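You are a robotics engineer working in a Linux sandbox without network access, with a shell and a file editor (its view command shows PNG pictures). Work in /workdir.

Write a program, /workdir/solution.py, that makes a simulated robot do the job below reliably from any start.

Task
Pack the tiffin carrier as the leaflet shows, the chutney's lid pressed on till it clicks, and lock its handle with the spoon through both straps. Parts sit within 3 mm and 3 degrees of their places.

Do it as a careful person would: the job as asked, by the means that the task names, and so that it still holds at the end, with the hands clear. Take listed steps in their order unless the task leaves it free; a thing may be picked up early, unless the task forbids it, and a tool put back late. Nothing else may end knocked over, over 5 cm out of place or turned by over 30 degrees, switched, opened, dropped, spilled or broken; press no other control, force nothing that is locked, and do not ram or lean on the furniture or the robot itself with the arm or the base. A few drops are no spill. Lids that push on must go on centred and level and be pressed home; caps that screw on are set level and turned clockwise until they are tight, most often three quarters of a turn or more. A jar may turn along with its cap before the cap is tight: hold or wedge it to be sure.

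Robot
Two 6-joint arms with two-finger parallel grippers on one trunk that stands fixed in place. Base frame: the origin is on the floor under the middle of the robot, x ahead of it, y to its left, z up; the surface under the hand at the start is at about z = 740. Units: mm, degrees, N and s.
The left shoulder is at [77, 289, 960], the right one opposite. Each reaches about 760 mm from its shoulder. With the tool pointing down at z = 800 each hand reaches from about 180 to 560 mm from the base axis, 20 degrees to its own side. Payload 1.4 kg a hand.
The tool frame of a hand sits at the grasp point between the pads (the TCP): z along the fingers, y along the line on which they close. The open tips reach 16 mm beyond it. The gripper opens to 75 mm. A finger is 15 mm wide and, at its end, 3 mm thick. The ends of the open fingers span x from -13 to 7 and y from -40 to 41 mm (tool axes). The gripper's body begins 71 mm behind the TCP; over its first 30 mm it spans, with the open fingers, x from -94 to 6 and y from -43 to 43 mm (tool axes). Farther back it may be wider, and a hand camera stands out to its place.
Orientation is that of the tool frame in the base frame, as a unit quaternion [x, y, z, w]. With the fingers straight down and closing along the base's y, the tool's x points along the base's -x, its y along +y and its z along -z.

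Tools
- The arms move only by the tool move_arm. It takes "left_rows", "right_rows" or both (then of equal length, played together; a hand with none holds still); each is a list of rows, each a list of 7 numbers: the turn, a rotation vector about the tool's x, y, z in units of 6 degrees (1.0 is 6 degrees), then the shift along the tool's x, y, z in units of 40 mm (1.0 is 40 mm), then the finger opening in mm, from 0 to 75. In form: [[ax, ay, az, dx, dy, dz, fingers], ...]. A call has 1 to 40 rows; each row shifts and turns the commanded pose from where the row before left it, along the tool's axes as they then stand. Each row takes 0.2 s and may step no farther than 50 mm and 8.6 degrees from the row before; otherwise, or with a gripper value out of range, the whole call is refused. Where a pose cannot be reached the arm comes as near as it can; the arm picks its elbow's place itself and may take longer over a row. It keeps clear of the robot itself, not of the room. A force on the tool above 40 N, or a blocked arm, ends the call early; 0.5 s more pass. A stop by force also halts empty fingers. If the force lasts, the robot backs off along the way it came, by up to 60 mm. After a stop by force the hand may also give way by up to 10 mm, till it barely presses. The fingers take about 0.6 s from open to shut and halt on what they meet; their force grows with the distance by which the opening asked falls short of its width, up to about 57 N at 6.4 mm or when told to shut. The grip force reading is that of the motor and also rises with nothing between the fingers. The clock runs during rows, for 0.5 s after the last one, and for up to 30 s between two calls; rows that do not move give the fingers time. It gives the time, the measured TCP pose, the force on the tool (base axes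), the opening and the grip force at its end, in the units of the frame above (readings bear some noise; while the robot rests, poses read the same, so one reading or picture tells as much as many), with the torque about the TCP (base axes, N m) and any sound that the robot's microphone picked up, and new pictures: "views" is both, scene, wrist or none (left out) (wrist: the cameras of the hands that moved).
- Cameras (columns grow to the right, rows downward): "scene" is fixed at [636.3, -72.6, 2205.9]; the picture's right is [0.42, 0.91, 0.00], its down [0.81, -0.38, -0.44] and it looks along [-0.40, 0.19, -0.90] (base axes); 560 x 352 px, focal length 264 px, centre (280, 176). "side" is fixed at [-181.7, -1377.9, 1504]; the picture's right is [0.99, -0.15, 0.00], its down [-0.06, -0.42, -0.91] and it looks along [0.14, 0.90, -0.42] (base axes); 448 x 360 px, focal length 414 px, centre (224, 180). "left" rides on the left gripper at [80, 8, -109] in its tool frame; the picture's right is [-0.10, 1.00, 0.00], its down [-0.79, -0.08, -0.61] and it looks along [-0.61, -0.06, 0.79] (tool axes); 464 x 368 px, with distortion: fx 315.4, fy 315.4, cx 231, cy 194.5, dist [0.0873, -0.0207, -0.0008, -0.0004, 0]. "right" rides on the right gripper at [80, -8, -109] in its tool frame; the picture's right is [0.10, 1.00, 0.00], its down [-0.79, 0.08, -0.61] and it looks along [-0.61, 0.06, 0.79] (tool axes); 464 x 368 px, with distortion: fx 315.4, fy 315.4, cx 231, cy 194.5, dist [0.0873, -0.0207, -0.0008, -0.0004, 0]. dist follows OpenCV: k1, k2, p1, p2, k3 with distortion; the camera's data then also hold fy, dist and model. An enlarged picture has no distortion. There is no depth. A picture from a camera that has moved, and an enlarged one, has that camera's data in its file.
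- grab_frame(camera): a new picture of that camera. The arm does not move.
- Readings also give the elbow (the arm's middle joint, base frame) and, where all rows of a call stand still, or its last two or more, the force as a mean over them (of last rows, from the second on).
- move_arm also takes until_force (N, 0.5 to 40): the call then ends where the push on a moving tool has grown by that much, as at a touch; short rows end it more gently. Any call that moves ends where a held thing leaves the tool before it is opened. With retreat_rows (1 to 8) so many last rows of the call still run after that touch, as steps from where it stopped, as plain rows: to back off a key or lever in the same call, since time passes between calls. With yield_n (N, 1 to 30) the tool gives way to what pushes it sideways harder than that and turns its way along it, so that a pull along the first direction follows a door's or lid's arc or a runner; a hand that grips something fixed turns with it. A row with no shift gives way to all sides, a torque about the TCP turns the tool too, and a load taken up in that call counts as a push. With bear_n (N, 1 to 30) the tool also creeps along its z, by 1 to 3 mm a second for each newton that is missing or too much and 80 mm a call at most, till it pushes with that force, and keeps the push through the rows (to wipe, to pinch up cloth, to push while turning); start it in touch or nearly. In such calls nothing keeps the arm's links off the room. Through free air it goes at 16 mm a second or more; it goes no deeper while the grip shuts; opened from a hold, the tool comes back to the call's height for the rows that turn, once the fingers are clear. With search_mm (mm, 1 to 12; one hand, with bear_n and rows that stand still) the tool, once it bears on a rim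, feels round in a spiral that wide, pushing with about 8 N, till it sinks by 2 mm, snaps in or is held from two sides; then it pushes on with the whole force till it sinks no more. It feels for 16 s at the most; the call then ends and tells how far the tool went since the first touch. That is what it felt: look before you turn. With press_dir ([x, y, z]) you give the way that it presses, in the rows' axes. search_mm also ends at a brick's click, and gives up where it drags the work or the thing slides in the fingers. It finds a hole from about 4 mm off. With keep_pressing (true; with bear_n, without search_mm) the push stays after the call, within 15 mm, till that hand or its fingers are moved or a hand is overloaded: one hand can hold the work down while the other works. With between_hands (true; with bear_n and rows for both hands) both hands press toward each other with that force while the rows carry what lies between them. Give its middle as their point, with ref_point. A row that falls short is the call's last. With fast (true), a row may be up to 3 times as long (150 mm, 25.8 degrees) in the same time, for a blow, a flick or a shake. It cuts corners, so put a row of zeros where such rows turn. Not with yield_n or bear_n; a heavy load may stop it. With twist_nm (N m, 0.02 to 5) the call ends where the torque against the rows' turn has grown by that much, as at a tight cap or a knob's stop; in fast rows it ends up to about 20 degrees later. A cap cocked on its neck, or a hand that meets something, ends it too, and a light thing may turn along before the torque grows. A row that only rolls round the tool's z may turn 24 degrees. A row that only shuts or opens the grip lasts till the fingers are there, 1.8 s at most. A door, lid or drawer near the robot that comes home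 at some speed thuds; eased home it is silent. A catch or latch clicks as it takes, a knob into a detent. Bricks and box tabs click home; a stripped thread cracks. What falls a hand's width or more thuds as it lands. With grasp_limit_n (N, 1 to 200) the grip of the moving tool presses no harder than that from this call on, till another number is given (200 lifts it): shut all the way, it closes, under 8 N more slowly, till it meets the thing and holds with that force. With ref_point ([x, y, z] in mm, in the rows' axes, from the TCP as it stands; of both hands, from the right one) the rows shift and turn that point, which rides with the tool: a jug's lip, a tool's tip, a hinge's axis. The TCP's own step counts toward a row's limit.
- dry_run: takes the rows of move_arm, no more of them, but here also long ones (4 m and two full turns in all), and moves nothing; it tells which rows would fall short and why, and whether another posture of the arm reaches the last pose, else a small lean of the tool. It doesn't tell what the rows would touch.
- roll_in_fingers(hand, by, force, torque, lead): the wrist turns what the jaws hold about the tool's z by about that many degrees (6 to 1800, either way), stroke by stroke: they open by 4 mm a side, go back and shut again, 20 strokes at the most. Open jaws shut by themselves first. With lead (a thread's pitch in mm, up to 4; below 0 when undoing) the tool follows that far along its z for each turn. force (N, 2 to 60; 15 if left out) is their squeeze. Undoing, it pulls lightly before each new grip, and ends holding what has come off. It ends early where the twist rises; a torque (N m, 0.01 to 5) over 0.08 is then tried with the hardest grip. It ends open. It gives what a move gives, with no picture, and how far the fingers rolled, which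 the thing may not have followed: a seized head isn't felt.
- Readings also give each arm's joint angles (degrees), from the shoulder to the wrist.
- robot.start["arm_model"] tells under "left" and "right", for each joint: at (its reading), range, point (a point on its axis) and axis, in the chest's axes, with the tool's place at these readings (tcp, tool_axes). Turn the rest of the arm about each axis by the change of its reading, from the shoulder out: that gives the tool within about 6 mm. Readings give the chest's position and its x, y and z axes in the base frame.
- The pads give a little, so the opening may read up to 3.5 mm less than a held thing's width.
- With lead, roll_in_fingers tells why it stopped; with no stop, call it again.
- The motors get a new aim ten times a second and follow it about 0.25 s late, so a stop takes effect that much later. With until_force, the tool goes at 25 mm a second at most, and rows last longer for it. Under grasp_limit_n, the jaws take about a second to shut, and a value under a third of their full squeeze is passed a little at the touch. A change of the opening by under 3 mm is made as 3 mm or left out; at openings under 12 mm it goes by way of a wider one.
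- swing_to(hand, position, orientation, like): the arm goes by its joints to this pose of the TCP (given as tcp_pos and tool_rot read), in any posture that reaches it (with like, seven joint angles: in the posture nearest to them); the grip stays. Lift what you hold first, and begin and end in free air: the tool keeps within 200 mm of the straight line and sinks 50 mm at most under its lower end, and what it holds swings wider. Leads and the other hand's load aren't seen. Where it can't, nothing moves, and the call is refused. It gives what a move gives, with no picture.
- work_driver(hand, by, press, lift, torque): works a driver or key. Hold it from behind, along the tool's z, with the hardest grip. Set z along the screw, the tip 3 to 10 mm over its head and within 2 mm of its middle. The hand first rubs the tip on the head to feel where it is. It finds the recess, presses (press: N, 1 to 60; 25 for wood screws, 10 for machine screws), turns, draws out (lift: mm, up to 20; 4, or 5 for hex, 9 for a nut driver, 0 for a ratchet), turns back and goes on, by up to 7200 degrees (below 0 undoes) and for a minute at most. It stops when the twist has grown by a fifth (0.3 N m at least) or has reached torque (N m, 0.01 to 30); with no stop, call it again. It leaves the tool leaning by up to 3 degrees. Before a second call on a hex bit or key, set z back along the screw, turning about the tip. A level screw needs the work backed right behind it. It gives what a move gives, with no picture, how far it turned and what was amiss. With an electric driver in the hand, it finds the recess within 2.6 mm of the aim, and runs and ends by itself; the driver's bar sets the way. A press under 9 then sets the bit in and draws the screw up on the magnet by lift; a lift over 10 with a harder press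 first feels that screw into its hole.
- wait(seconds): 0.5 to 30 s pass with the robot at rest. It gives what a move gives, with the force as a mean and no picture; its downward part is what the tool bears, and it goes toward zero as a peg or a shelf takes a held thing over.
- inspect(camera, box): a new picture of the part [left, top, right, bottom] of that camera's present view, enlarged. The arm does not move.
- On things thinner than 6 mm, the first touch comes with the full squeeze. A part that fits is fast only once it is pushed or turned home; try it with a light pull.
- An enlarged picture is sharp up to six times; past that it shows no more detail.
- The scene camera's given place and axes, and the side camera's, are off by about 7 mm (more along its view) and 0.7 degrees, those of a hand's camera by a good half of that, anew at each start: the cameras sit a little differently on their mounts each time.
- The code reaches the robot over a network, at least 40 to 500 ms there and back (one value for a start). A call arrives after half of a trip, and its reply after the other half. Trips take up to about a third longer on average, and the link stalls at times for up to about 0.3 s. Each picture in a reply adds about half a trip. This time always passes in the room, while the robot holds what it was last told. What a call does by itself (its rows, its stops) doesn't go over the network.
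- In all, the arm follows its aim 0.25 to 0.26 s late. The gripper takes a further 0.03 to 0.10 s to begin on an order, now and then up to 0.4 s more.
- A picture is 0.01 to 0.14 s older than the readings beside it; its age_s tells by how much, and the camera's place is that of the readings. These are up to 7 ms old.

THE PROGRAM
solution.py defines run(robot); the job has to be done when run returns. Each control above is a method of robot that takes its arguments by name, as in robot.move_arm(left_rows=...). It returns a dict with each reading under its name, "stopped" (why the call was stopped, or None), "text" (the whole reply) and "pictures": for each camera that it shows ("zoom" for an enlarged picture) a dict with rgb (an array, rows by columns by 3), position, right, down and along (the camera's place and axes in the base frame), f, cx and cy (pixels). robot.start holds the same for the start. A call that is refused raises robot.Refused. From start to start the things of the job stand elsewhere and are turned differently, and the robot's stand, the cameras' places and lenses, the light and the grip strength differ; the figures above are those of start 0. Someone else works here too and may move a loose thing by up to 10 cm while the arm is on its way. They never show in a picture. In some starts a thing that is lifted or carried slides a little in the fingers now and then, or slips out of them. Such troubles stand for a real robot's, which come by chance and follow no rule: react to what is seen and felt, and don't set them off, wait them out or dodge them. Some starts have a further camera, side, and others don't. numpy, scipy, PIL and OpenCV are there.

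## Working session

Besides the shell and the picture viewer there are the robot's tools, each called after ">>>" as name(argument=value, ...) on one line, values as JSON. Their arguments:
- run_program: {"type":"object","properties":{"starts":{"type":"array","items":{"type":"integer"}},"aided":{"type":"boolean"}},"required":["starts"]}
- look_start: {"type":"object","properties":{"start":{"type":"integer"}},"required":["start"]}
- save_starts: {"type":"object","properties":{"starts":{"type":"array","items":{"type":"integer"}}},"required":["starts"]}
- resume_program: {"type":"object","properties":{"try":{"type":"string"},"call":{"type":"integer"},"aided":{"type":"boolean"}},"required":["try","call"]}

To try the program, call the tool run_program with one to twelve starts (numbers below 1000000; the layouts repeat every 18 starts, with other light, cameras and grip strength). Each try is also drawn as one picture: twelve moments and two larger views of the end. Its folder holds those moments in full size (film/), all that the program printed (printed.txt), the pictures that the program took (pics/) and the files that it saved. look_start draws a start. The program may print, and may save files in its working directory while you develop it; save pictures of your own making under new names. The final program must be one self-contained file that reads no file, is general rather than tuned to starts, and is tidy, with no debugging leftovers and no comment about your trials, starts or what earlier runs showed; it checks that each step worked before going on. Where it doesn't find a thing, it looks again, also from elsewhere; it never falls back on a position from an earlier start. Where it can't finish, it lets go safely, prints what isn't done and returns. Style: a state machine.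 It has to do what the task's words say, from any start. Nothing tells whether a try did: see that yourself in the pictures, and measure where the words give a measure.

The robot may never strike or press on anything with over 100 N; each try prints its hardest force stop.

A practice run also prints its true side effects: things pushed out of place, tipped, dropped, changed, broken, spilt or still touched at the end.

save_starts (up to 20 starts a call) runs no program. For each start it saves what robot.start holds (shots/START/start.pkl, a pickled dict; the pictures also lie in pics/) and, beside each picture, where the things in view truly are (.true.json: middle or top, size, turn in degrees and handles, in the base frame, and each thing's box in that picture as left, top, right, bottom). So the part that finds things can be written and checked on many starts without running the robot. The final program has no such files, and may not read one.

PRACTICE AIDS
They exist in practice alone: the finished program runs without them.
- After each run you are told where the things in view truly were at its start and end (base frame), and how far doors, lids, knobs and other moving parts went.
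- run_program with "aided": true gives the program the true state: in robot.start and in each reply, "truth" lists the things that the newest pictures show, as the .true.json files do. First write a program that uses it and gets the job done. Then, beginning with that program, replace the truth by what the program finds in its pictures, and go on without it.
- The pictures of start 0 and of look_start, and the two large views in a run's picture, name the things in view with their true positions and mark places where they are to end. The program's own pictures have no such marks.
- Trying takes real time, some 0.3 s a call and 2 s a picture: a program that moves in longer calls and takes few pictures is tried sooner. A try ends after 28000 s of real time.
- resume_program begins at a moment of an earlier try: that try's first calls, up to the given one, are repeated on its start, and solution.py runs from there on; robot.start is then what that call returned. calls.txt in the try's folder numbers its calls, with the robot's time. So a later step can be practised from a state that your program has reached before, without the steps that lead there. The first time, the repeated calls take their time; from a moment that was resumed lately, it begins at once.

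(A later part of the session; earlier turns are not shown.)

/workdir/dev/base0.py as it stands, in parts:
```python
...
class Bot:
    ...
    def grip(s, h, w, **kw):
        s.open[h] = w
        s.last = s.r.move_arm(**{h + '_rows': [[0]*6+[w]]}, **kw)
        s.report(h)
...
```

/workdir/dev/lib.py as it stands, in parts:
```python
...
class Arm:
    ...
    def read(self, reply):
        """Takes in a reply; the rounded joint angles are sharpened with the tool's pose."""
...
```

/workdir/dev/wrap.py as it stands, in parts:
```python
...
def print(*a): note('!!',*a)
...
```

```bash
cd /workdir && cat src/h_room.py; diff dev/src045/i_plan.py src/i_plan.py | head -120
```

```text
# ----------------------------------------------------------------------------------------------
# The room: clearances, routes and viewpoints
# ----------------------------------------------------------------------------------------------

LIFT = 55 * EZ
FROM_ABOVE, FROM_BESIDE = 0.8, 0.4   # sines of the angles at which a camera looks down
PARKED = np.array([-25.0, -10, 90, 60, 90, 0])
UNSURVEYED = Shape("unsurveyed space", boxes=[[(150, -900, 900), (900, 900, 915)], [(650, -900, 900), (660, 900, 1030)],
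                                              [(300, 660, 900), (900, 900, 990)]])
NEIGHBOURS = Shape("things beside the job", boxes=[[(330, 5, 0), (1200, 900, 100)], [(330, 80, 0), (1200, 900, 250)]])
ROOM_FOR_HAND = Shape("hand", boxes=[[(-105, -70, -170), (120, 70, -45)], [(-70, -60, -45), (20, 60, 25)]])


class Room:
    """What is known to stand on the table, and how the arms get past it."""

    def __init__(self, arms):
        self.arms, self.things, self.frame, self.bare = arms, [], None, None
        self.fixtures = [STAND, Thing(UNSURVEYED, np.eye(4))]
        self.floor, self.left_edge = UNSURVEYED.boxes[0][1, 2], 0.0
        self.rng = np.random.default_rng(0)
        arms[0].twin, arms[1].twin = arms[::-1]

    def add(self, things):
        """Notes things of the job. Others are taken to stand beyond the leftmost of them."""
        self.things += things
        self.left_edge = max(self.left_edge, *(thing.skin[:, 1].max() for thing in things))
        self.fixtures[2:] = [Thing(NEIGHBOURS, shift(0, self.left_edge, TABLE_Z))]

    @contextmanager
    def keeping_above(self, height):
        """Within this, the hands reckon with unknown things of some height."""
        self.floor += height
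        try:
            yield
        finally:
            self.floor -= height

    def on_carrier(self, at):
        return length((at - self.frame.pose)[:2, 3]) < 55

    def way_off(self, shape, at):
        """The straight move that frees a thing from where it sits."""
        if not self.on_carrier(at):
            return LIFT
        if shape is SPOON:
            return (180 - (at - self.frame.pose)[:3, 3] @ at[:3, 0]) * at[:3, 0]
        if shape in (TIN, LID, HANDLE):
            return (self.frame.pose[2, 3] + FRAME.top + 12 - at[2, 3]) * EZ
        return 35 * EZ if shape is CAP else LIFT

    def letting_go(self, shape, place, tools):
        """Where a hand opens that has a thing at its place in these poses. Fingers have no room beside food
        that is all the way down in a tin, so they open with their tips just above where its middle will be."""
        falls = transform(place, shape.middle)[2] + 6 - transform(tools, FINGER[0, 0] * EZ)[..., 2:]
        return pose(at=np.maximum(falls, 2) * EZ) @ tools if shape.soft and self.on_carrier(place) else tools

    def loads(self):
        """The things in the hands, where they now are."""
        for arm in self.arms:
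            if arm.held:
                arm.held.pose = arm.pose @ arm.grasp
        return [arm.held for arm in self.arms if arm.held]

    def body_of(self, arm, hand=ROOM_FOR_HAND):
        """An arm as things that are in the other one's way."""
        joints = arm.chain.frames(arm.q)[1]
        links = Shape("arm", rods=[[a, b, 55] for a, b in itertools.pairwise(joints[:4])],
                      balls=[[p, (70, 70, 70)] for p in joints[2:5]])
        held = [Thing(arm.held.shape, arm.pose @ arm.grasp)] if arm.held else []
        return [Thing(links, np.eye(4)), Thing(hand, arm.pose), *held]

    def screening(self, arm):
        """The parts of the robot that may be in the way of an arm's camera."""
        return [STAND, *self.body_of(arm.twin, Hand(arm.twin.width))[:2]]

    def clearance(self, tools, opening, without=None, held=None, most=12):
        """How far the hand at these poses, with a thing held in its frame, stays from the things."""
        things = [thing for thing in self.things if thing is not without]
        skin = np.vstack([np.zeros((0, 3))] + [thing.skin for thing in things])
        gaps = gap_to(things, transform(tools, finger_corners(opening)[:, :3].reshape(-1, 3)), most).min(1)
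        for first in range(0, len(tools), 100):
            local = transform(inverse(tools[first:first + 100]), skin)
            i, j = np.nonzero(np.all(np.abs(local - [8, 0, -92]) < np.add([102, 64, 108], most), axis=-1))
            np.minimum.at(gaps, first + i, Hand(opening).distance(local[i, j]))
            if held and things:
                gaps[first:first + 100] = np.minimum(gaps[first:first + 100], gap_to([held], local, most).min(1))
        return gaps

    def elbow_room(self, arm, q, opening, held=None, most=40):
        """How far the arm in these postures stays from the fixtures, the other arm and its own shoulder,
        and how far its forearm stays from the things."""
        tools, joints, _ = arm.chain.frames(arm.link_angles(q))
        load = [transform(held.pose, held.shape.skin[::3])] if held else []
        points = transform(tools, np.vstack([hand_points(opening), *load]))
        motor = 1.6 * joints[:, 4:5] - 0.6 * transform(tools, [WRIST])
        forearm = np.concatenate([np.linspace(joints[:, 2], joints[:, 3], 7, axis=1), motor], 1)
        own = np.concatenate([joints[:, :1] - 20 * EZ, np.linspace(joints[:, 1], joints[:, 2], 7, axis=1)], 1)
        around_it = self.fixtures + self.body_of(arm.twin)
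        return np.min([gap_to(around_it, points, most).min(1),
                       gap_to(around_it + self.things, forearm, most + 42).min(1) - 42,
                       length(points[:, :, None] - own[:, None]).min((1, 2)) - 45], axis=0)

    def leeway(self, arm, q, most=40):
        """How far the arm in these postures, as it now is, stays from everything."""
        opening, tools = max(arm.width, arm.opening), arm.pose_at(q)
        held = arm.held and Thing(arm.held.shape, arm.grasp)
        points = np.vstack([hand_points(opening), *([transform(held.pose, held.shape.skin)] if held else [])])
        return np.min([self.elbow_room(arm, q, opening, held, most), self.clearance(tools, opening, None, held, most),
                       transform(tools, points)[..., 2].min(1) - self.floor], axis=0)

    def postures(self, arm, count):
        """Random postures with the hand over the table."""
        q = self.rng.uniform([-45, -50, 45, -75, 25, -105], [95, 70, 160, 80, 155, 105], (count, 6))
        tools = arm.chain.forward(q)
        x, y, z = tools[:, :3, 3].T
        return q[(x > 190) & (np.abs(y) < 620) & (z > 955) & (z < 1200) & (tools[:, 2, 2] < 0.3)]

    def risks(self, arm, q):
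        """Weights of postures, so that things are carried low and well inside the table's edges."""
        spots = arm.chain.forward(q)[:, :3, 3]
        return 1 + bool(arm.held) * (edge_risk(spots) + np.maximum(0, spots[:, 2] - 800) / 100)

    def route(self, arm, goal):
        """The shortest way to a posture that keeps well clear of everything, of some random ones and of
        those that begin back along the arm's trail."""
        ends = np.array([arm.q, goal])
        raised = [[q] + [r for r in arm.joints_for(pose(at=np.outer([50, 110], EZ)) @ arm.pose_at(q))
                         if arm.chain.margin(r) > 0] + [q - [0, 12, 0, 0, 0, 0]] for q in ends]
        routes = [[a, b] for a in raised[0] for b in raised[1]]
        for a, b in routes * 14:
            via = (a + b) / 2 + self.rng.normal(size=6) * self.rng.uniform(0, 1) * [25, 20, 20, 15, 10, 20]
            via[1] -= self.rng.uniform(0, 25)
            if arm.chain.margin(via) > 0:
                routes.append([a, via, b])
        routes += [[*arm.trail[:count + 1], b] for count in range(len(arm.trail)) for b in raised[1]]
        routes += [[via] for via in self.postures(arm, 1200)]
        at_ends = self.leeway(arm, ends) - 1.5
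        paths = [joint_path([ends[0], *vias, goal], np.clip(at_ends.min() / 6, 0.8, 2.5)) for vias in routes]
        lengths = [length(np.diff(path, axis=0) * [1, 1, 0.7, 0.4, 0.4, 0.2]) @ self.risks(arm, path[1:]) for path in paths]
        for wanted, most_tilt in ((30, 14), (16, 25)):
            for i in np.argsort(lengths):
                tools = arm.pose_at(paths[i])
                if arm.held and arm.held.shape is CUP and tilt_of(tools @ arm.grasp).max() > most_tilt:
                    continue
                gone = np.abs(paths[i][:, None] - ends).max(-1)
                needed = np.minimum(wanted, (at_ends + 0.5 * gone).min(1))
                if all(np.all(self.leeway(arm, paths[i][k::4]) >= needed[k::4]) for k in range(4)):
                    return [q for q in routes[i] if np.abs(q - ends).max(1).min() > 0] + [goal]
        raise Setback("no free way for the %s arm" % arm.side)

    def travel(self, arm, goal):
        if np.abs(goal - arm.q).max() > 1:
            route = self.route(arm, goal)
            arm.trail = [*route[-2::-1], arm.q, *arm.trail][:10]
            arm.swing(*route, step=3 if arm.held else 5)

    def park(self):
        for arm in self.arms:
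            if not arm.held:
                self.travel(arm, PARKED)

    def viewpoint(self, arm, points, eyes, steepness):
        """A posture, and its worth, from which the camera sees points well and not as from other eyes."""
        middle, count = points.mean(0), 4000
        nearest = np.clip(3.4 * length(points - middle).max(), 200, 360)
        ways = unit(self.rng.normal(size=(count, 3)) + 1.6 * steepness * EZ)
        ranges = nearest + self.rng.exponential(70, count)
        sideways = unit(np.cross(ways, self.rng.normal(size=(count, 3))))
        rots = np.stack([sideways, np.cross(sideways, ways), -ways], -1) @ turn(EX, -15)
        cameras = pose(rots, middle + ranges[:, None] * ways)
        q = arm.joints_for(cameras @ inverse(arm.mount), rounds=3)
        worth = -ranges / 400 - 3 * (ways[:, 2] - steepness) ** 2 - np.abs(q - arm.q).max(1) / 400
        for eye in eyes:
            worth -= 1.5 * np.clip(ways @ unit(eye - middle), 0, 1) ** 4
        index = np.flatnonzero(arm.chain.margin(q) > 3)
        index = index[np.argsort(-worth[index])[:400]]
        index = index[self.leeway(arm, q[index]) > 25][:40] if len(index) else index
        if not len(index):
            return None, -np.inf
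        hiding, some = self.things + self.loads() + self.screening(arm), thinned(points, 40)
        seen = [in_sight(hiding, some, camera[:3, 3]) & in_picture(camera, some) for camera in cameras[index]]
        worth = worth[index] + 3 * np.mean(seen, axis=1)
        return q[index[worth.argmax()]], worth.max()

    def sighting(self, arm, tool, points):
        """A posture with the hand close to a pose, and turned like it, whose camera sees some points."""
        steps = np.arange(-140, 141, 28)
        offsets = grid(steps, steps, [0, 35, 70, 120])
        tools, points = pose(at=offsets) @ tool, thinned(points, 40)
        local, eye = transform(inverse(tools), points), arm.mount[:3, 3]
        x, y, z = np.moveaxis(transform(inverse(arm.mount), local), -1, 0)
        seen = (np.abs(x) < 0.68 * z) & (y > -0.56 * z) & (y < 0.3 * z)
        for reach in range(80, 150, 4):
            seen[seen] = Hand(arm.width).distance(eye + reach * unit(local[seen] - eye)) > 2
        if arm.held:
            seen[seen] = in_sight([Thing(arm.held.shape, arm.grasp)], local[seen], eye)
        worth = np.minimum(seen.mean(1), 0.85) - length(offsets) / 450
        q = arm.joints_for(tools)
        index = np.flatnonzero(arm.chain.margin(q) > 1)
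        index = index[np.argsort(-worth[index])[:120]]
        index = index[self.leeway(arm, q[index]) > 14]
        if not len(index):
            raise Setback("the %s hand cannot get a view there" % arm.side)
        return q[index[0]]

    def look(self, arm, points):
        view = arm.look_at(points)
        view.screening = self.screening(arm)
        return view

    def views_of(self, points, *steepnesses):
        """Pictures of some points from different sides, taken by whichever hands are empty."""
        views = []
        for _ in range(len(steepnesses) + 3):
            eyes, steepness = [view.pose[:3, 3] for view in views], steepnesses[len(views)]
            options = [(*self.viewpoint(arm, points, eyes, steepness), arm) for arm in self.arms if not arm.held]
            q, _, arm = max(options, key=lambda option: option[1])
            if q is not None:
                with suppress(Setback):
                    self.travel(arm, q)
                    views.append(self.look(arm, points))
            if len(views) == len(steepnesses):
                return views
        raise Setback("no hand can get a view")

    def tour(self, with_leaflet):
        """Pictures of the whole table."""
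        views = []
        for arm in self.arms:
            self.park()
            for q in [] if arm.held else self.survey_postures(arm, with_leaflet):
                with suppress(Setback):
                    self.travel(arm, q)
                    views.append(arm.look())
        self.park()
        return views

    def survey_postures(self, arm, with_leaflet):
        """Postures from which the camera sees the arm's side of the table a few times over, and
        others, as unlike as can be, from which it sees the print of the leaflet behind the things."""
        q = self.postures(arm, 16000)
        q = q[self.leeway(arm, q) > 35]
        cameras = arm.pose_at(q) @ arm.mount
        table = grid(np.arange(170, 790, 40), arm.sign * np.arange(-80, 680, 40), [TABLE_Z])
        ways = table - cameras[:, None, :3, 3]
        worth = in_picture(cameras, table) * unit(ways)[..., 2] ** 2 / np.maximum(length(ways), 330) ** 2
        worth /= worth.max(0) + 1e-12
        chosen, seen = [], np.zeros(len(table))
        for _ in range(13):
            chosen.append(np.argmax(np.sqrt(worth) @ (seen + 0.15) ** -2))
            seen += worth[chosen[-1]]
        backdrop = grid([800], np.arange(-150, 351, 50), [820, 880, 940])
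        facing = np.flatnonzero(in_picture(cameras, backdrop).mean(1) > 0.6)
        for _ in range(12 * with_leaflet):
            unlike = length(((q[facing, None] - q[chosen[12:]]) / q[facing].std(0))).min(1)
            chosen.append(facing[unlike.argmax()])
        tour = [arm.q]
        while chosen:
            tour.append(q[chosen.pop(np.abs(q[chosen] - tour[-1]).max(1).argmin())])
        return tour[1:]


def edge_risk(spots):
    """Grows toward the table's near edges, over which a thing could roll."""
    return np.maximum(0, np.maximum(290 - spots[:, 0], -230 - spots[:, 1])) / 25


def in_picture(cameras, points):
    """Whether hand cameras at these poses show the points beyond their open fingers."""
    x, y, z = np.moveaxis(transform(inverse(cameras), points), -1, 0)
    return (y > -0.56 * z) & (np.abs(x) < 0.67 * z) & ((y < -0.15 * z) | (np.abs(x) < 0.22 * z) & (y < 0.3 * z))


8,10c8,10
<     The point of the thing lies between the pads at one of some spots, the best first: x and z in the
<     hand's axes. The openings are those on the way in and on the way out. slack is how far the thing
<     may lie off its pose in the hand's axes. The fingers stay above the floor."""
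---
>     The point of the thing lies between the pads at one of some spots, the deeper the better: x and z in the
>     hand's axes. The openings are those on the way in, while holding and on the way out. slack is how far
>     the thing may lie off its pose in the hand's axes. The fingers stay above the floor."""
13,14c13,14
<         self.approach, self.release = openings
<         self.width, self.hold, self.force, self.slack = width, max(0, width - 10), force, slack
---
>         self.approach, self.hold, self.release = openings
>         self.width, self.force, self.slack = width, force, slack
18c18
<         costs = ((angles[1] - 10) / 45) ** 2 + roll_cost * (angles[2] / 20) ** 2 + rank
---
>         costs = ((angles[1] - 10) / 45) ** 2 + roll_cost * (angles[2] / 20) ** 2 + 0.6 * (z - z.min())
20c20,23
<         self.grasps, self.costs = grasps[free], costs[free]
---
>         self.grasps, self.costs, self.depths = grasps[free], costs[free], z.max() - z[free]
> 
>     def close(self, arm):
>         arm.fingers(self.hold, self.force)
25a29,50
> class SoftGrip(Grip):
>     """Food is held as deep as the floor lets it, so that it may slide a little."""
> 
>     def __init__(self, shape, deepest, openings, rolls, roll_cost):
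>         spots = [((z - 16) / 3.3, z) for z in np.linspace(deepest, 11, 9)]
>         super().__init__(shape.middle, spots, 2 * shape.radius, openings, AS_BALL, rolls=rolls, roll_cost=roll_cost, floor=-0.4)
>         kept = np.unique(self.grasps[:, :3, :3], axis=0, return_index=True)[1]
>         self.grasps, self.costs, self.depths = self.grasps[kept], self.costs[kept], self.depths[kept]
> 
>     def close(self, arm):
>         """The fingers would pass a low force limit, so they shut a millimetre further at a time until they
>         squeeze lightly. So small a step is only to be had by way of a wider opening."""
>         for opening in range(self.hold, self.hold - 5, -1):
>             arm.fingers(opening + 4)
>             arm.fingers(opening)
>             if arm.squeeze > 2.4:
>                 break
> 
>     def holds(self, arm):
>         return arm.squeeze > 0.6 and arm.width < self.width
> 
> 
27d51
< # The fingers pass a low force limit by a few newtons, so that for food is well under what dents it.
29,37c53,61
<     TIN: Grip((0, 58.6, 39), [(-3.6, 7)], 2.8, (24, 13), BY_WALL, headings=(0, 180)),
<     LID: Grip((0, 58.6, 13.5), [(-1.6, 12)], 2.8, (24, 13), BY_WALL, headings=(0, 180)),
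<     PADDU: Grip((0, 0, 13), [(-1.5, 11)], 40, (51, 42), AS_BALL, force=3, rolls=np.arange(-15, 16, 5)),
<     IDLI: Grip((0, 0, 10), [(-1.5, 11)], 46, (56, 48), AS_BALL, force=3, rolls=np.arange(-8, 9, 4), roll_cost=6),
<     LADDU: Grip((0, 0, 15), [(-2, 10)], 34, (46, 36.5), AS_BALL, force=2, rolls=np.arange(-15, 16, 5)),
<     CUP: Grip((0, 0, 20), [(-3.2, 8)], 44, (58, 51), ACROSS, force=15),
<     CAP: Grip((0, 0, 8), [(-1.4, 12.5)], 48, (62, 55), ACROSS, force=12),
<     HANDLE: Grip((0, 0, 38), [(-4, 6)], 18, (40, 32), (1, 0.3, 1, 1.5, 1, 0.4), rolls=np.arange(-60, 61, 10), roll_cost=0.15),
<     SPOON: Grip((100.5, 0, 2), [(-2.5, 9), (-2, 11)], 28, (44, 38), (1, 0.3, 1, 2, 2, 2),
---
>     TIN: Grip((0, 58.6, 39), [(-3.6, 7)], 2.8, (24, 0, 13), BY_WALL, headings=(0, 180)),
>     LID: Grip((0, 58.6, 13.5), [(-1.6, 12)], 2.8, (24, 0, 13), BY_WALL, headings=(0, 180)),
>     PADDU: SoftGrip(PADDU, 6.5, (51, 35, 42), np.arange(-15, 16, 5), roll_cost=1),
>     IDLI: SoftGrip(IDLI, 7.5, (56, 44, 48), np.arange(-8, 9, 4), roll_cost=6),
>     LADDU: SoftGrip(LADDU, 7, (46, 33, 37), np.arange(-10, 11, 5), roll_cost=16),
>     CUP: Grip((0, 0, 20), [(-3.2, 8)], 44, (58, 34, 51), ACROSS, force=15),
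>     CAP: Grip((0, 0, 8), [(-1.4, 12.5)], 48, (62, 38, 55), ACROSS, force=12),
>     HANDLE: Grip((0, 0, 38), [(-4, 6)], 18, (40, 8, 32), (1, 0.3, 1, 1.5, 1, 0.4), rolls=np.arange(-60, 61, 10), roll_cost=0.15),
>     SPOON: Grip((100.5, 0, 2), [(-2.5, 9), (-2, 11)], 28, (44, 18, 38), (1, 0.3, 1, 2, 2, 2),
41c65
< RELAY_GRIPS = {**GRIPS, SPOON: Grip((28, 0, 1.5), [(-2, 12)], 8, (20, 18), (1, 0.3, 1, 6, 2, 1), force=15,
---
> RELAY_GRIPS = {**GRIPS, SPOON: Grip((28, 0, 1.5), [(-2, 12)], 8, (20, 0, 18), (1, 0.3, 1, 6, 2, 1), force=15,
124c148
<         tools = turned(shape, place, 5) @ inverse(arm.grasp)
---
>         tools = self.room.letting_go(shape, place, turned(shape, place, 5) @ inverse(arm.grasp))
143c167,168
<         tools = pose(at=rises[..., None] * EZ) @ turned(thing.shape, thing.pose, 10) @ grip.grasps[:, None]
---
>         lifts = pose(at=(rises + grip.depths[:, None])[..., None] * EZ)
>         tools = lifts @ turned(thing.shape, thing.pose, 10) @ grip.grasps[:, None]
150,151c175,176
<         gone = things[0] if len(things) == 1 else None
<         tools = turned(things[0].shape, place, 5) @ grip.grasps[:, None]
---
>         shape, gone = things[0].shape, things[0] if len(things) == 1 else None
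>         tools = self.room.letting_go(shape, place, turned(shape, place, 5) @ grip.grasps[:, None])
```

```bash
cd /workdir && cat dev/x2.py; cat dev/gq3.py; ls runs | tail -30; head -30 runs/050_*/grip.txt | cut -c1-220 | head -60
```

```text
def run(robot):
    p=Packer(robot);QUIET[0]=1;p.survey();QUIET[0]=0
    f=open('grip.txt','w')
    s=next(i for i,s in enumerate((0,1,2,4,5,9)) if pickle.load(open(f'/workdir/shots/{s}/start.pkl','rb'))['left_tcp_pos']==robot.start['left_tcp_pos'])
    METH=[('step',200),('step',20),('step',2),(26,2),(0,2),(0,1)]
    M=[METH[(4*s+i)%6] for i in range(4)]
    def go(arm,op,lim,n=3,wig=0):
        rows=[[0,0,0,0,0,wig*(-1)**i,op] for i in range(n)]
        o=robot.move_arm(**{arm.side+'_rows':rows},grasp_limit_n=lim);arm.read(o);arm.opening=op
        if o['stopped']: arm.aim=arm.q.copy()
        return '%.1f/%.1f%s'%(arm.width,arm.squeeze,'!'*bool(o['stopped']))
    def close(g,arm):
        kind,lim=M.pop(0);f.write('# %s %s\n'%(kind,lim));arm.fingers(45)
        if kind=='step':
            last=0
            for t in range(36,29,-1):
                out=[];F=[]
                for k in range(12):
                    go(arm,t+9,200,1);go(arm,t+6,lim,1);go(arm,t+3,lim,1);out.append(go(arm,t,lim,3));F.append(arm.squeeze+.8*(arm.width-t))
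                f.write('%d: '%t+' '.join(out)+'\n');f.flush()
                if np.mean(F[-3:])<last-.7: break
                last=np.mean(F[-6:])
        else:
            out=[]
            for k in range(48):
                go(arm,42+k%3,200,1);a=go(arm,kind,lim,5);go(arm,kind,lim,16,.002);out.append(a+'>'+go(arm,kind,lim,16,.002))
            f.write(' '.join(out)+'\n');f.flush()
        arm.doubt[:6,:6]+=np.diag(AIM_DOUBT**2);raise Setback('done')
    SoftGrip.close=close
    for t in [t for t in p.room.things if t.shape is PADDU]:
        g=GRIPS[t.shape];tools=turned(t.shape,t.pose,20)@g.grasps[:,None]
        arm,way=p.planner.way_for_either(tools,g.costs[:,None],g.approach,LIFT,t)
        if not way: continue
        with suppress(Setback): seize(p.room,Move(arm,t,g,g.approach,inverse(t.pose)@way[-1],way,way,0))
        arm.fingers(g.approach)
        with suppress(Setback): leave(arm);p.room.park()
import glob,re,numpy as np,sys
for d in sorted(glob.glob('/workdir/runs/%s_*'%sys.argv[1])):
    print('==',d[-7:])
    for blk in open(d+'/grip.txt').read().split('# ')[1:]:
        L=blk.strip().split('\n');print(' *',L[0],end=' ')
        if L[0].startswith('step'):
            for l in L[1:]:
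                v=np.array(re.findall(r'([\d.]+)/([\d.]+)',l),float)
                print('| %s w%.1f-%.1f F%.1f>%.1f'%(l[:2],v[:,0].min(),v[:,0].max(),v[:3,1].mean(),v[-3:,1].mean()),end=' ')
            print()
        elif len(L)>1:
            v=np.array(re.findall(r'([\d.]+)/([\d.]+)',L[1]),float).reshape(-1,2,2)
            print('w',np.percentile(v[:,1,0],[0,10,50,90,100]).round(1),'F',np.percentile(v[:,1,1],[0,10,50,90,100]).round(1),'stops',L[1].count('!'),'w0 first/last',(v[:,1,0]+v[:,1,1]/.9)[:6].mean().round(1),(v[:,1,0]+v[:,1,1]/.9)[-6:].mean().round(1))
046_start41
046_start43
046_start45
046_start46
046_start47
046_start48
046_start49
046_start50
046_start51
046_start52
047_start57
047_start58
047_start60
047_start61
047_start63
047_start64
047_start65
047_start66
047_start67
047_start68
047_start69
047_start70
048_start63
049_start63
050_start0
050_start1
050_start2
050_start4
050_start5
050_start9
==> runs/050_start0/grip.txt <==
# step 200
36: 36.5/0.5 34.6/2.2 35.8/1.2! 36.0/1.1! 36.2/1.0! 34.6/2.0! 35.8/1.8 36.0/1.8! 36.2/0.5 34.6/2.5! 35.6/1.4! 35.8/1.2!
35: 35.3/2.0 34.4/2.6! 32.8/4.0! 34.2/2.4 33.8/2.7! 34.2/2.2 34.6/2.1! 34.0/2.4 33.7/3.4! 34.2/2.2! 33.7/2.8! 34.2/2.7!
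34: 33.7/0.2! 33.8/1.3! 34.0/0.6! 32.9/2.2! 34.2/1.6 32.6/2.3! 33.8/1.0! 34.0/1.4! 32.8/2.4! 33.8/1.2! 34.0/1.4! 32.8/2.3!
33: 32.2/2.4! 32.6/2.3! 32.0/3.0! 32.8/0.0! 32.9/1.1! 33.1/1.7 31.9/2.7! 33.1/1.6 32.0/2.0! 33.3/1.5 31.9/2.4! 33.1/1.2
32: 31.0/3.9 31.5/3.0! 31.1/3.5! 31.0/3.0! 32.0/1.6 32.2/1.5 31.3/2.0! 30.8/2.8! 32.0/1.3! 32.2/1.4 31.0/2.6! 32.2/1.5
31: 27.9/5.2! 31.1/1.2! 29.9/3.0! 31.1/1.2 30.1/2.5! 31.1/1.3 29.7/2.8! 31.0/1.6! 31.1/1.2 29.9/2.7! 31.1/1.4 29.7/3.1!
30: 29.3/3.7! 29.3/3.3! 29.3/3.2! 29.7/2.1! 29.3/3.1! 29.3/3.6! 29.3/3.1! 29.2/3.2! 30.1/0.1! 29.0/2.9! 30.2/1.7 29.0/3.3!
# step 20
36: 34.4/3.7! 35.3/2.9! 36.2/2.3 35.8/2.3! 36.2/2.1 35.6/3.0! 35.5/2.2! 36.0/2.2! 35.5/2.4! 36.0/2.2! 35.6/2.7! 36.2/1.8!
35: 35.5/2.1 35.5/2.4 35.3/2.1 35.5/2.0 35.3/2.5 33.7/4.1! 34.6/3.0! 34.7/2.9! 35.3/2.5 35.5/2.5 34.4/2.7! 34.7/2.6!
34: 34.6/3.0 34.0/3.6! 33.5/3.8! 33.8/1.3 34.2/0.7 32.8/2.1! 34.0/1.2! 32.6/5.2! 33.8/0.8! 34.0/1.3! 34.0/1.1 32.2/2.8
# step 2
36: 35.6/0.6! 34.6/2.5 33.3/4.2! 36.4/0.3 30.1/8.8! 34.7/2.1 35.1/1.4 35.3/1.6 35.6/0.1! 35.6/1.3 35.8/0.7! 35.1/1.6
35: 35.5/1.0 35.3/1.6 35.5/0.7 35.3/0.5! 35.5/0.6 34.6/1.2! 34.7/1.3! 34.9/1.1! 34.2/1.6 35.5/0.6 34.6/1.3 33.8/2.0
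34: 34.4/0.1! 33.7/1.5! 33.8/1.6! 34.0/1.7! 33.8/1.2! 34.0/0.8! 34.0/1.0 33.3/1.8! 33.7/1.6! 33.5/0.1! 33.7/0.9! 33.8/1.4!
33: 33.5/1.8 33.7/1.5 32.2/3.0! 33.1/1.4! 32.6/2.1! 31.7/3.4! 33.5/1.9 33.7/1.4 31.5/4.4! 33.7/1.2 32.0/3.0 33.1/1.6!
32: 31.1/4.1! 32.6/2.2 32.4/2.4 33.1/1.8 32.6/2.6 30.4/5.0! 32.6/1.9 32.2/1.8! 31.3/3.2! 32.9/1.7 30.8/4.6! 30.8/4.5!
31: 30.2/5.6! 32.2/2.6 30.4/0.1! 31.3/1.8 31.1/2.0 30.4/2.2! 31.1/1.4 29.5/3.0 31.1/1.4 30.6/2.0! 30.1/3.2 31.3/0.8
# 26 2
36.5/1.6>36.5/1.3 30.8/11.9>31.7/6.3 35.3/2.2>35.3/1.8 32.0/5.9>32.0/6.5 33.8/2.6>33.8/3.0 33.5/3.9>33.5/3.5 35.8/1.4>35.8/1.6 31.9/6.2>31.9/6.0 35.1/1.5>35.1/1.5 32.9/4.5>32.9/4.3 33.7/3.2>33.7/2.8 34.9/1.6>34.9/1.4 32.

==> runs/050_start1/grip.txt <==
# 0 2
35.6/3.5>35.6/2.9 35.3/3.2>35.3/2.7 35.3/3.5>35.3/3.8 35.0/3.7>35.0/3.7 36.6/2.2>36.6/2.4 37.8/1.0>37.8/0.8 35.6/3.6>35.6/3.2 36.9/1.9>36.9/2.0 35.0/4.2>34.7/3.6 34.7/4.1>34.7/3.9 37.2/2.6>37.2/2.2 37.5/1.7>37.5/1.2 36.9
# 0 1
35.0/4.4>35.0/4.0 37.2/1.5>37.2/1.8 37.5/1.7>37.5/1.4 38.8/0.3>38.8/0.6 37.2/1.5>37.2/2.1 38.1/1.0>38.1/1.2 34.7/4.0>34.7/3.7 37.2/1.7>37.2/1.5 38.4/1.4>38.4/0.9 31.9/1.3>33.5/5.9 37.8/1.6>37.8/0.6 37.2/2.0>37.2/1.6 38.1
# step 200
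36: 35.6/3.1! 36.3/2.2 35.6/2.5! 36.3/2.9 35.6/2.4! 36.3/2.0 35.6/2.3! 36.3/2.2 35.6/2.5! 36.3/2.4 35.6/2.5! 36.3/2.0
35: 32.9/6.4! 34.7/4.1! 35.3/2.9 35.3/3.2 35.0/2.9 34.7/3.9! 35.3/3.1 35.0/4.1 34.7/4.1! 35.3/3.2 32.9/5.8! 34.7/3.8!
34: 33.5/0.1! 33.8/1.4! 34.1/1.5! 34.4/1.5 32.5/2.1! 33.8/1.6! 34.1/1.3 33.8/0.0! 33.8/1.0! 34.1/1.3 33.5/0.1! 33.8/1.8!

==> runs/050_start2/grip.txt <==
# step 2
36: 35.0/2.9 36.5/0.1! 36.1/1.6 35.3/1.3 35.3/1.3 35.7/1.1 35.0/1.4 35.3/1.7 35.7/1.3 35.7/0.5! 35.7/0.8! 35.3/1.4
35: 34.6/0.6 35.0/1.2 35.3/0.6 35.3/0.9 33.1/5.8! 35.0/0.4! 34.2/1.2 34.6/0.8 34.6/0.9! 33.8/1.5 35.0/0.7! 34.2/1.5
34: 27.4/16.0! 33.8/1.0! 33.1/1.1 33.4/1.1 33.4/1.2! 33.1/1.8 34.2/1.2! 33.4/1.3 33.8/0.3! 33.1/1.9 33.4/1.3 31.2/4.0!
33: 33.4/1.1 32.3/0.7! 33.1/0.8 33.1/0.9 32.7/0.9 30.4/3.4! 32.7/1.4! 31.9/2.0 33.1/0.8! 33.1/1.4 32.7/1.2 30.4/4.0!
32: 32.7/0.9 32.3/1.2 32.7/1.1 31.9/2.6 32.3/1.4 31.9/1.0 32.3/1.2! 31.9/0.8 32.3/1.1! 32.3/1.0 32.3/0.4 31.5/1.5!
31: 29.3/4.1 31.5/1.3 31.2/0.1! 31.2/1.4 30.8/1.9! 30.0/1.8 30.4/2.1! 29.6/4.3! 30.0/2.6 30.4/1.8 40.7/0.1! 28.5/4.8!
30: 29.6/1.8! 30.0/1.8 30.4/1.2 30.0/1.6! 30.0/0.7! 29.6/1.9! 29.6/0.9! 29.3/1.7 30.4/1.0 30.4/1.3 30.4/0.0! 29.6/1.2!
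# 26 2
36.1/1.4>36.1/1.8 33.8/3.1>33.8/3.9 35.7/2.1>35.3/1.5 35.7/1.3>35.7/1.9 33.8/4.1>33.8/3.8 33.8/3.8>33.8/4.3 36.1/1.7>36.1/1.5 33.8/3.6>33.8/3.3 35.3/2.4>35.3/2.4 33.4/4.1>33.4/3.5 33.8/3.8>33.8/2.7 35.3/1.6>35.3/2.0 33.4
# 0 2
35.0/2.7>35.0/3.9 36.5/1.9>36.5/1.8 35.0/3.4>35.0/2.8 36.5/1.0>36.5/2.0 36.9/1.4>36.9/1.3 34.6/3.6>34.6/3.0 35.3/2.6>35.3/2.6 34.2/4.1>34.2/4.4 35.0/3.4>35.0/3.6 36.5/1.4>36.5/1.4 36.9/1.5>36.9/1.3 34.6/3.3>34.6/3.7 35.3
# 0 1
36.5/2.0>36.5/1.6 36.9/1.7>36.9/1.6 36.9/1.1>36.9/1.1 35.3/2.5>35.3/2.5 36.9/1.5>36.9/1.3 36.9/1.1>36.9/1.4 36.5/1.8>36.5/2.3 37.6/1.0>37.6/0.7 37.6/0.8>37.6/0.6 35.3/2.7>35.3/2.7 37.6/1.2>37.6/1.0 35.0/2.1>35.0/2.6 33.8

==> runs/050_start4/grip.txt <==
# step 200
36: 36.4/0.1! 36.4/0.0 36.4/0.4 33.9/1.3 36.0/0.5 36.0/0.5 36.0/0.3 36.0/0.4 36.0/0.6 36.0/0.6 36.4/0.4 36.4/0.3
35: 33.2/1.9 33.2/1.6 33.2/1.2 33.2/2.1 33.2/1.6 33.2/2.1 33.2/2.5 36.0/0.0 33.2/1.8 33.2/2.4 33.2/2.0 33.2/2.5
34: 31.5/3.5! 32.9/2.3! 34.3/1.8 31.5/4.2! 32.9/2.7! 33.9/1.7! 34.3/0.9 32.9/2.3! 33.9/1.6! 34.3/0.9 32.5/2.7! 33.9/1.7!
33: 32.5/2.7! 32.9/2.8! 32.5/2.6! 33.2/1.4! 32.5/2.5! 33.2/2.3! 32.5/2.9! 33.2/2.2! 32.5/2.6! 33.2/2.1! 32.5/2.2! 33.2/2.2!
32: 31.8/3.1! 31.8/3.1! 32.5/1.5 30.8/4.6! 31.5/3.3! 32.2/3.0 32.5/2.2 31.5/1.0! 31.8/0.9! 31.8/0.9! 32.2/0.4! 32.2/1.4!
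# step 20
36: 35.7/1.9! 36.0/2.3! 35.7/2.5! 36.0/1.7! 35.7/2.1! 36.0/2.1! 35.7/2.7! 36.0/1.9! 35.7/2.9! 36.0/2.1! 35.7/2.2! 36.0/2.0!
35: 35.0/2.2 34.6/2.3! 35.3/1.5 35.0/2.2! 35.3/2.0 35.3/2.1 35.3/2.5 35.3/2.2 35.0/2.0! 34.6/2.5! 35.3/2.1! 34.6/2.6!
34: 33.6/3.2! 34.3/3.0 34.3/1.5 32.5/2.1! 32.9/1.7! 33.9/0.6! 34.3/0.9 31.1/3.1! 32.5/2.2! 33.9/0.9! 33.9/1.4! 34.3/0.9
```

```bash
cd /workdir && python3 dev/gq3.py 050 2>&1 | head -60; cat dev/util.py | head -80
```

```text
== _start0
 * step 200 | 36 w34.6-36.5 F1.3>1.7 | 35 w32.8-35.3 F2.9>2.6 | 34 w32.6-34.2 F0.7>1.6 | 33 w31.9-33.3 F2.6>1.7 | 32 w30.8-32.2 F3.5>1.8 | 31 w27.9-31.1 F3.1>2.4 | 30 w29.0-30.2 F3.4>2.6 
 * step 20 | 36 w34.4-36.2 F3.0>2.2 | 35 w33.7-35.5 F2.2>2.6 | 34 w32.2-34.6 F3.5>1.7 
 * step 2 | 36 w30.1-36.4 F2.4>1.2 | 35 w33.8-35.5 F1.1>1.3 | 34 w33.3-34.4 F1.1>0.8 | 33 w31.5-33.7 F2.1>1.9 | 32 w30.4-33.1 F2.9>3.6 | 31 w29.5-32.2 F2.8>2.0 
 * 26 2 w [31.1 31.6 33.2 35.  36.5] F [1.  1.4 3.1 6.  6.7] stops 0 w0 first/last 37.9 37.4
== _start1
 * 0 2 w [33.8 34.9 35.6 37.2 37.8] F [0.8 1.4 2.8 3.9 5.7] stops 0 w0 first/last 39.0 39.1
 * 0 1 w [33.5 34.6 37.5 38.1 38.8] F [0.3 0.7 1.4 4.1 5.9] stops 0 w0 first/last 39.4 38.7
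 * step 200 | 36 w35.6-36.3 F2.6>2.3 | 35 w32.9-35.3 F4.5>4.3 | 34 w32.5-34.4 F1.0>1.1 
== _start2
 * step 2 | 36 w35.0-36.5 F1.5>0.9 | 35 w33.1-35.3 F0.8>1.2 | 34 w27.4-34.2 F6.0>2.4 | 33 w30.4-33.4 F0.9>2.2 | 32 w31.5-32.7 F1.1>1.0 | 31 w28.5-40.7 F1.8>2.2 | 30 w29.3-30.4 F1.6>0.8 
 * 26 2 w [30.8 31.9 33.8 35.3 36.1] F [1.2 1.5 2.7 4.5 5.7] stops 0 w0 first/last 37.9 36.7
 * 0 2 w [31.2 33.1 35.  36.6 36.9] F [1.  1.2 2.8 4.1 6.5] stops 0 w0 first/last 38.5 37.2
 * 0 1 w [33.4 34.6 36.5 37.2 37.6] F [0.3 0.7 1.5 2.9 4.3] stops 0 w0 first/last 38.3 37.9
== _start4
 * step 200 | 36 w33.9-36.4 F0.2>0.4 | 35 w33.2-36.0 F1.6>2.3 | 34 w31.5-34.3 F2.5>1.8 | 33 w32.5-33.2 F2.7>2.2 | 32 w30.8-32.5 F2.6>0.9 
 * step 20 | 36 w35.7-36.0 F2.2>2.1 | 35 w34.6-35.3 F2.0>2.4 | 34 w31.1-34.3 F2.6>1.1 
 * step 2 | 36 w34.6-36.8 F2.3>0.7 | 35 w32.2-35.3 F1.0>1.3 | 34 w32.5-34.3 F1.8>0.8 | 33 w30.1-33.2 F1.3>1.7 | 32 w30.4-32.9 F2.2>0.5 | 31 w28.3-31.5 F1.6>2.1 | 30 w28.3-30.1 F1.4>1.0 
== _start5
 * 0 2 w [30.4 32.5 33.8 35.2 35.5] F [1.5 1.8 3.2 4.8 6.9] stops 0 w0 first/last 37.7 37.1
 * 0 1 w [28.6 31.9 34.9 36.9 37.4] F [0.4 0.7 1.3 2.6 5.7] stops 0 w0 first/last 38.1 34.3
 * step 200 | 36 w35.2-37.0 F2.7>0.1 | 35 w33.3-35.2 F1.4>2.2 | 34 w31.3-34.2 F2.6>2.9 | 33 w31.2-34.2 F1.0>1.2 
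 * step 20 | 36 w35.4-36.1 F1.5>2.1 | 35 w34.4-35.2 F2.1>1.7 | 34 w33.4-34.4 F2.6>1.6 | 33 w31.2-33.1 F1.1>2.2 
== _start9
 * step 2 | 36 w34.0-36.3 F3.0>0.5 | 35 w32.2-35.4 F1.3>1.1 | 34 w31.3-34.5 F2.0>1.3 | 33 w32.0-33.6 F1.1>1.2 | 32 w30.1-32.2 F0.9>1.7 | 31 w25.3-31.5 F8.4>1.3 | 30 w28.8-30.4 F1.3>1.5 
 * 26 2 w [29.  29.8 32.  33.9 35.4] F [0.9 1.6 3.6 6.  6.6] stops 0 w0 first/last 37.6 34.8
 * 0 2 w [27.4 28.5 30.7 33.7 35.6] F [0.7 1.5 3.2 5.6 6.1] stops 0 w0 first/last 37.4 32.9
 * 0 1 w [32.9 34.5 36.6 37.3 38. ] F [0.1 0.4 1.1 2.4 4.3] stops 0 w0 first/last 37.7 37.4
import pickle, os
PARK=np.array([-25,-10,90,60,90,0.])
LOG=[];KEPT=[]
def calibrated(robot,s):
    arms=[Arm(robot,h) for h in('left','right')]
    for a,c in zip(arms,pickle.load(open(f'/workdir/dev/cal{s}.pkl','rb'))): a.offsets,a.base_error,a.flex,a.mount=c
    return arms
NV=[0,0]
def keep(v,tag,**kw):
    LOG.append(dict({k:x for k,x in v.__dict__.items() if k not in('arm','screening')},side=v.arm.side,tag=tag,**kw));KEPT.append(v);NV[0]+=1
    if len(LOG)>=16: save(10)
    return v
def save(n=99):
    for e,v in zip(LOG,KEPT): e['scr']=[(t.shape.opening,t.pose) for t in v.screening[2:]];e['pose']=v.pose;e['hand']=v.hand
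    pickle.dump(LOG[:n],open('log%03d.pkl'%NV[1],'wb'));NV[1]+=1;del LOG[:n],KEPT[:n]
def zoom(a,p,r,tag,**kw):
    cam=a.pose@a.mount;l=transform(inverse(cam),np.array(p,float));f=l[:2]/l[2];r2=f@f
    u=315.4*f*(1+.0873*r2-.0207*r2*r2)+[231,194.5];h=max(31,315.4*r/l[2])*np.array([1.26,1])
    return keep(a.look(np.r_[np.maximum(u-h,0),np.minimum(u+h,[464,368])]),tag,**kw)
def viewq(a,target,eye,zmin=950,n=30000,seed=0):
    rng=np.random.default_rng(seed);target=np.array(target,float)
    E=eye+rng.normal(size=(n,3))*rng.uniform(0,80,(n,1));d=unit(target-E)
    l=unit(np.c_[rng.uniform(-.4,.4,n),rng.uniform(-.42,-.25,n),np.ones(n)])
    def basis(z,x): x=unit(x-z*(x*z).sum(-1,keepdims=True));return np.stack([x,np.cross(z,x),z],-1)
    T=pose(basis(d,rng.normal(size=(n,3)))@basis(l,EX).swapaxes(1,2),E)@inverse(a.mount)
    q=a.chain.backward(T);ok=(a.chain.margin(q)>8)&(transform(T,[[0,0,16],[-94,0,-71],[100,0,-109],[-44,0,-200]])[:,:,2].min(1)>zmin)
    i=np.argmin(np.where(ok,length(E-eye)+.2*np.nan_to_num(np.abs(q-a.q).max(1)),1e9));return a.joints_for(T[i])
def safe_swing(a,q,zmin=940):
    for via in ([],[np.r_[(q[0]+a.q[0])/2,-10,80,50,90,(q[5]+a.q[5])/2]]):
        z=a.chain.forward(joint_path([a.q,*via,q],4))[:,2,3]
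        if z.min()>=min(zmin,z[0],z[-1])-1: break
    a.swing(*via,q);a.robot.wait(seconds=.5)
def load_scene(arms,room,s):
    d=pickle.load(open(f'/workdir/dev/scene{s}.pkl','rb'));SH={x.name:x for x in COLOURS}
    for a,c in zip(arms,d['arms']): a.__dict__.update(c)
    room.things=[Thing(SH[n],p) for n,p in d['things']];room.bare=(np.vstack([d['bare'][0]]+[t.pose[:3,3] for t in room.things if t.shape.soft]),np.r_[d['bare'][1],[32 for t in room.things if t.shape.soft]]);room.frame=room.things[0];room.floor=TABLE_Z
    room.fixtures[1:]=[Thing(Shape('leaflet',boxes=d['leaf'][0]),d['leaf'][1]),Thing(NEIGHBOURS,shift(0,max(t.skin[:,1].max() for t in room.things),TABLE_Z))]
def _named():
    g=globals();return {n:o for n,o in g.items() if isinstance(o,(Shape,Thing)) or isinstance(o,type) and o.__module__==Shape.__module__}
def dump_state(obj,f,robot):
    ids={id(o):n for n,o in _named().items()};ids[id(robot)]='robot'
    class Pk(pickle.Pickler):
        def persistent_id(s,o): return ids.get(id(o))
    with open(f,'wb') as h: Pk(h).dump(obj)
def load_state(f,robot=None):
    d=dict(_named(),robot=robot)
    class M:
        def __new__(c,*a): return Move(*a) if len(a)==8 else Move(*a[:2],None,*a[2:])
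    d['Move']=M
    class U(pickle.Unpickler):
        def persistent_load(s,n): return d[n]
    r=U(open(f,'rb')).load();a,b=r[0].arms;a.twin,b.twin=b,a;[x.__dict__.setdefault('trail',[]) for x in (a,b)]
    return r
```

```bash
cd /workdir && cat > dev/gq4.py <<'E'
import glob,re,numpy as np,sys
np.set_printoptions(linewidth=200)
for d in sorted(glob.glob('/workdir/runs/050_*')):
    for blk in open(d+'/grip.txt').read().split('# ')[1:]:
        L=blk.strip().split('\n')
        if L[0] in('0 1','0 2') and len(L)>1:
            v=np.array(re.findall(r'([\d.]+)/([\d.]+)',L[1]),float).reshape(-1,2,2)
            print(d[-7:],L[0])
            for k in range(3): print('  ',42+k,v[k::3,0,0],'maxF',v[k::3,:,1].max())
E
python3 dev/gq4.py
```

```text
_start1 0 2
   42 [35.6 35.  35.6 34.7 36.9 36.9 36.6 36.9 36.9 35.  35.6 33.5 36.6 36.6 35.6 34.7] maxF 5.7
   43 [35.3 36.6 36.9 37.2 37.2 37.2 35.3 37.2 37.2 37.2 36.9 35.3 35.3 37.2 36.9 35.6] maxF 3.8
   44 [35.3 37.8 35.  37.5 37.5 35.  35.3 37.5 35.  35.  34.7 35.3 35.3 35.  35.  35.3] maxF 4.2
_start1 0 1
   42 [35.  38.8 34.7 31.9 38.1 37.8 35.6 34.4 38.1 36.9 32.5 34.4 35.3 35.3 37.8 36.6] maxF 5.9
   43 [37.2 37.2 37.2 37.8 37.5 37.2 34.4 37.5 37.2 35.6 37.5 37.5 36.6 37.5 37.2 36.9] maxF 4.3
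   44 [37.5 38.1 38.4 37.2 38.8 38.1 37.8 37.8 37.5 37.8 37.8 37.8 37.8 37.8 38.4 38.1] maxF 2.0
_start2 0 2
   42 [35.  36.5 35.3 36.5 35.3 36.5 36.1 34.6 35.3 36.5 36.5 33.1 33.1 35.3 33.1 31.5] maxF 5.8
   43 [36.5 36.9 34.2 36.9 34.2 36.9 34.2 36.9 34.2 34.2 36.9 33.1 34.6 34.6 34.6 35. ] maxF 4.4
   44 [35.  34.6 35.  34.6 35.  34.6 35.  34.6 35.  34.2 32.7 35.3 35.  35.  31.2 35. ] maxF 6.5
_start2 0 1
   42 [36.5 35.3 36.5 35.3 33.8 36.5 33.4 36.1 36.1 36.1 35.7 36.1 36.5 36.9 36.9 36.9] maxF 4.4
   43 [36.9 36.9 37.6 37.6 35.3 37.2 36.9 37.2 37.2 37.2 36.9 37.2 36.9 36.9 36.9 36.1] maxF 2.4
   44 [36.9 36.9 37.6 35.  35.  35.  33.4 35.  35.  37.2 34.6 37.2 34.6 34.6 34.6 34.6] maxF 4.1
_start5 0 2
   42 [33.  33.1 33.1 34.  33.1 33.  33.  34.9 35.4 35.5 32.9 33.1 33.  32.5 32.5 31.5] maxF 5.0
   43 [33.8 33.8 33.9 33.8 34.8 34.6 34.6 34.6 34.9 32.5 32.9 34.6 34.5 34.2 30.1 34. ] maxF 6.9
   44 [34.4 35.2 33.6 33.4 35.2 35.2 32.5 35.2 35.2 34.9 35.2 35.1 32.5 35.5 31.5 31.8] maxF 4.9
_start5 0 1
   42 [36.1 36.1 36.3 36.1 36.1 36.4 36.4 34.4 35.9 35.7 32.9 33.4 32.2 33.  33.6 33.4] maxF 2.6
   43 [37.4 36.4 37.4 37.4 37.2 36.8 36.8 36.4 36.1 36.8 34.  31.6 31.6 34.  33.8 31.6] maxF 2.6
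   44 [34.9 34.9 34.9 34.8 37.4 34.4 36.8 35.9 36.4 30.  34.2 31.9 33.8 32.4 32.1 31.9] maxF 5.7
_start9 0 2
   42 [35.6 32.  33.4 33.1 35.6 30.6 29.4 29.4 29.7 29.2 32.9 30.6 30.4 30.1 30.1 30.6] maxF 18.0
   43 [33.6 33.8 33.6 33.8 33.1 30.6 32.  32.  30.6 30.6 28.5 31.1 27.6 30.6 27.4 30.8] maxF 6.1
   44 [31.5 33.4 33.1 33.4 35.4 32.2 32.4 32.4 32.9 30.6 26.  28.8 28.5 28.5 29.2 28.8] maxF 6.1
_start9 0 1
   42 [36.1 36.6 36.1 36.6 36.1 35.9 36.8 36.6 35.4 36.3 36.1 35.6 36.6 36.1 35.6 36.6] maxF 1.8
   43 [37.3 36.8 37.5 36.8 32.9 36.8 36.8 36.8 36.8 37.5 37.3 36.8 35.6 37.3 35.9 36.8] maxF 4.4
   44 [37.3 37.  34.5 36.8 34.5 34.5 34.5 34.3 34.3 37.7 35.4 35.2 38.  37.5 35.2 36.8] maxF 2.6
```

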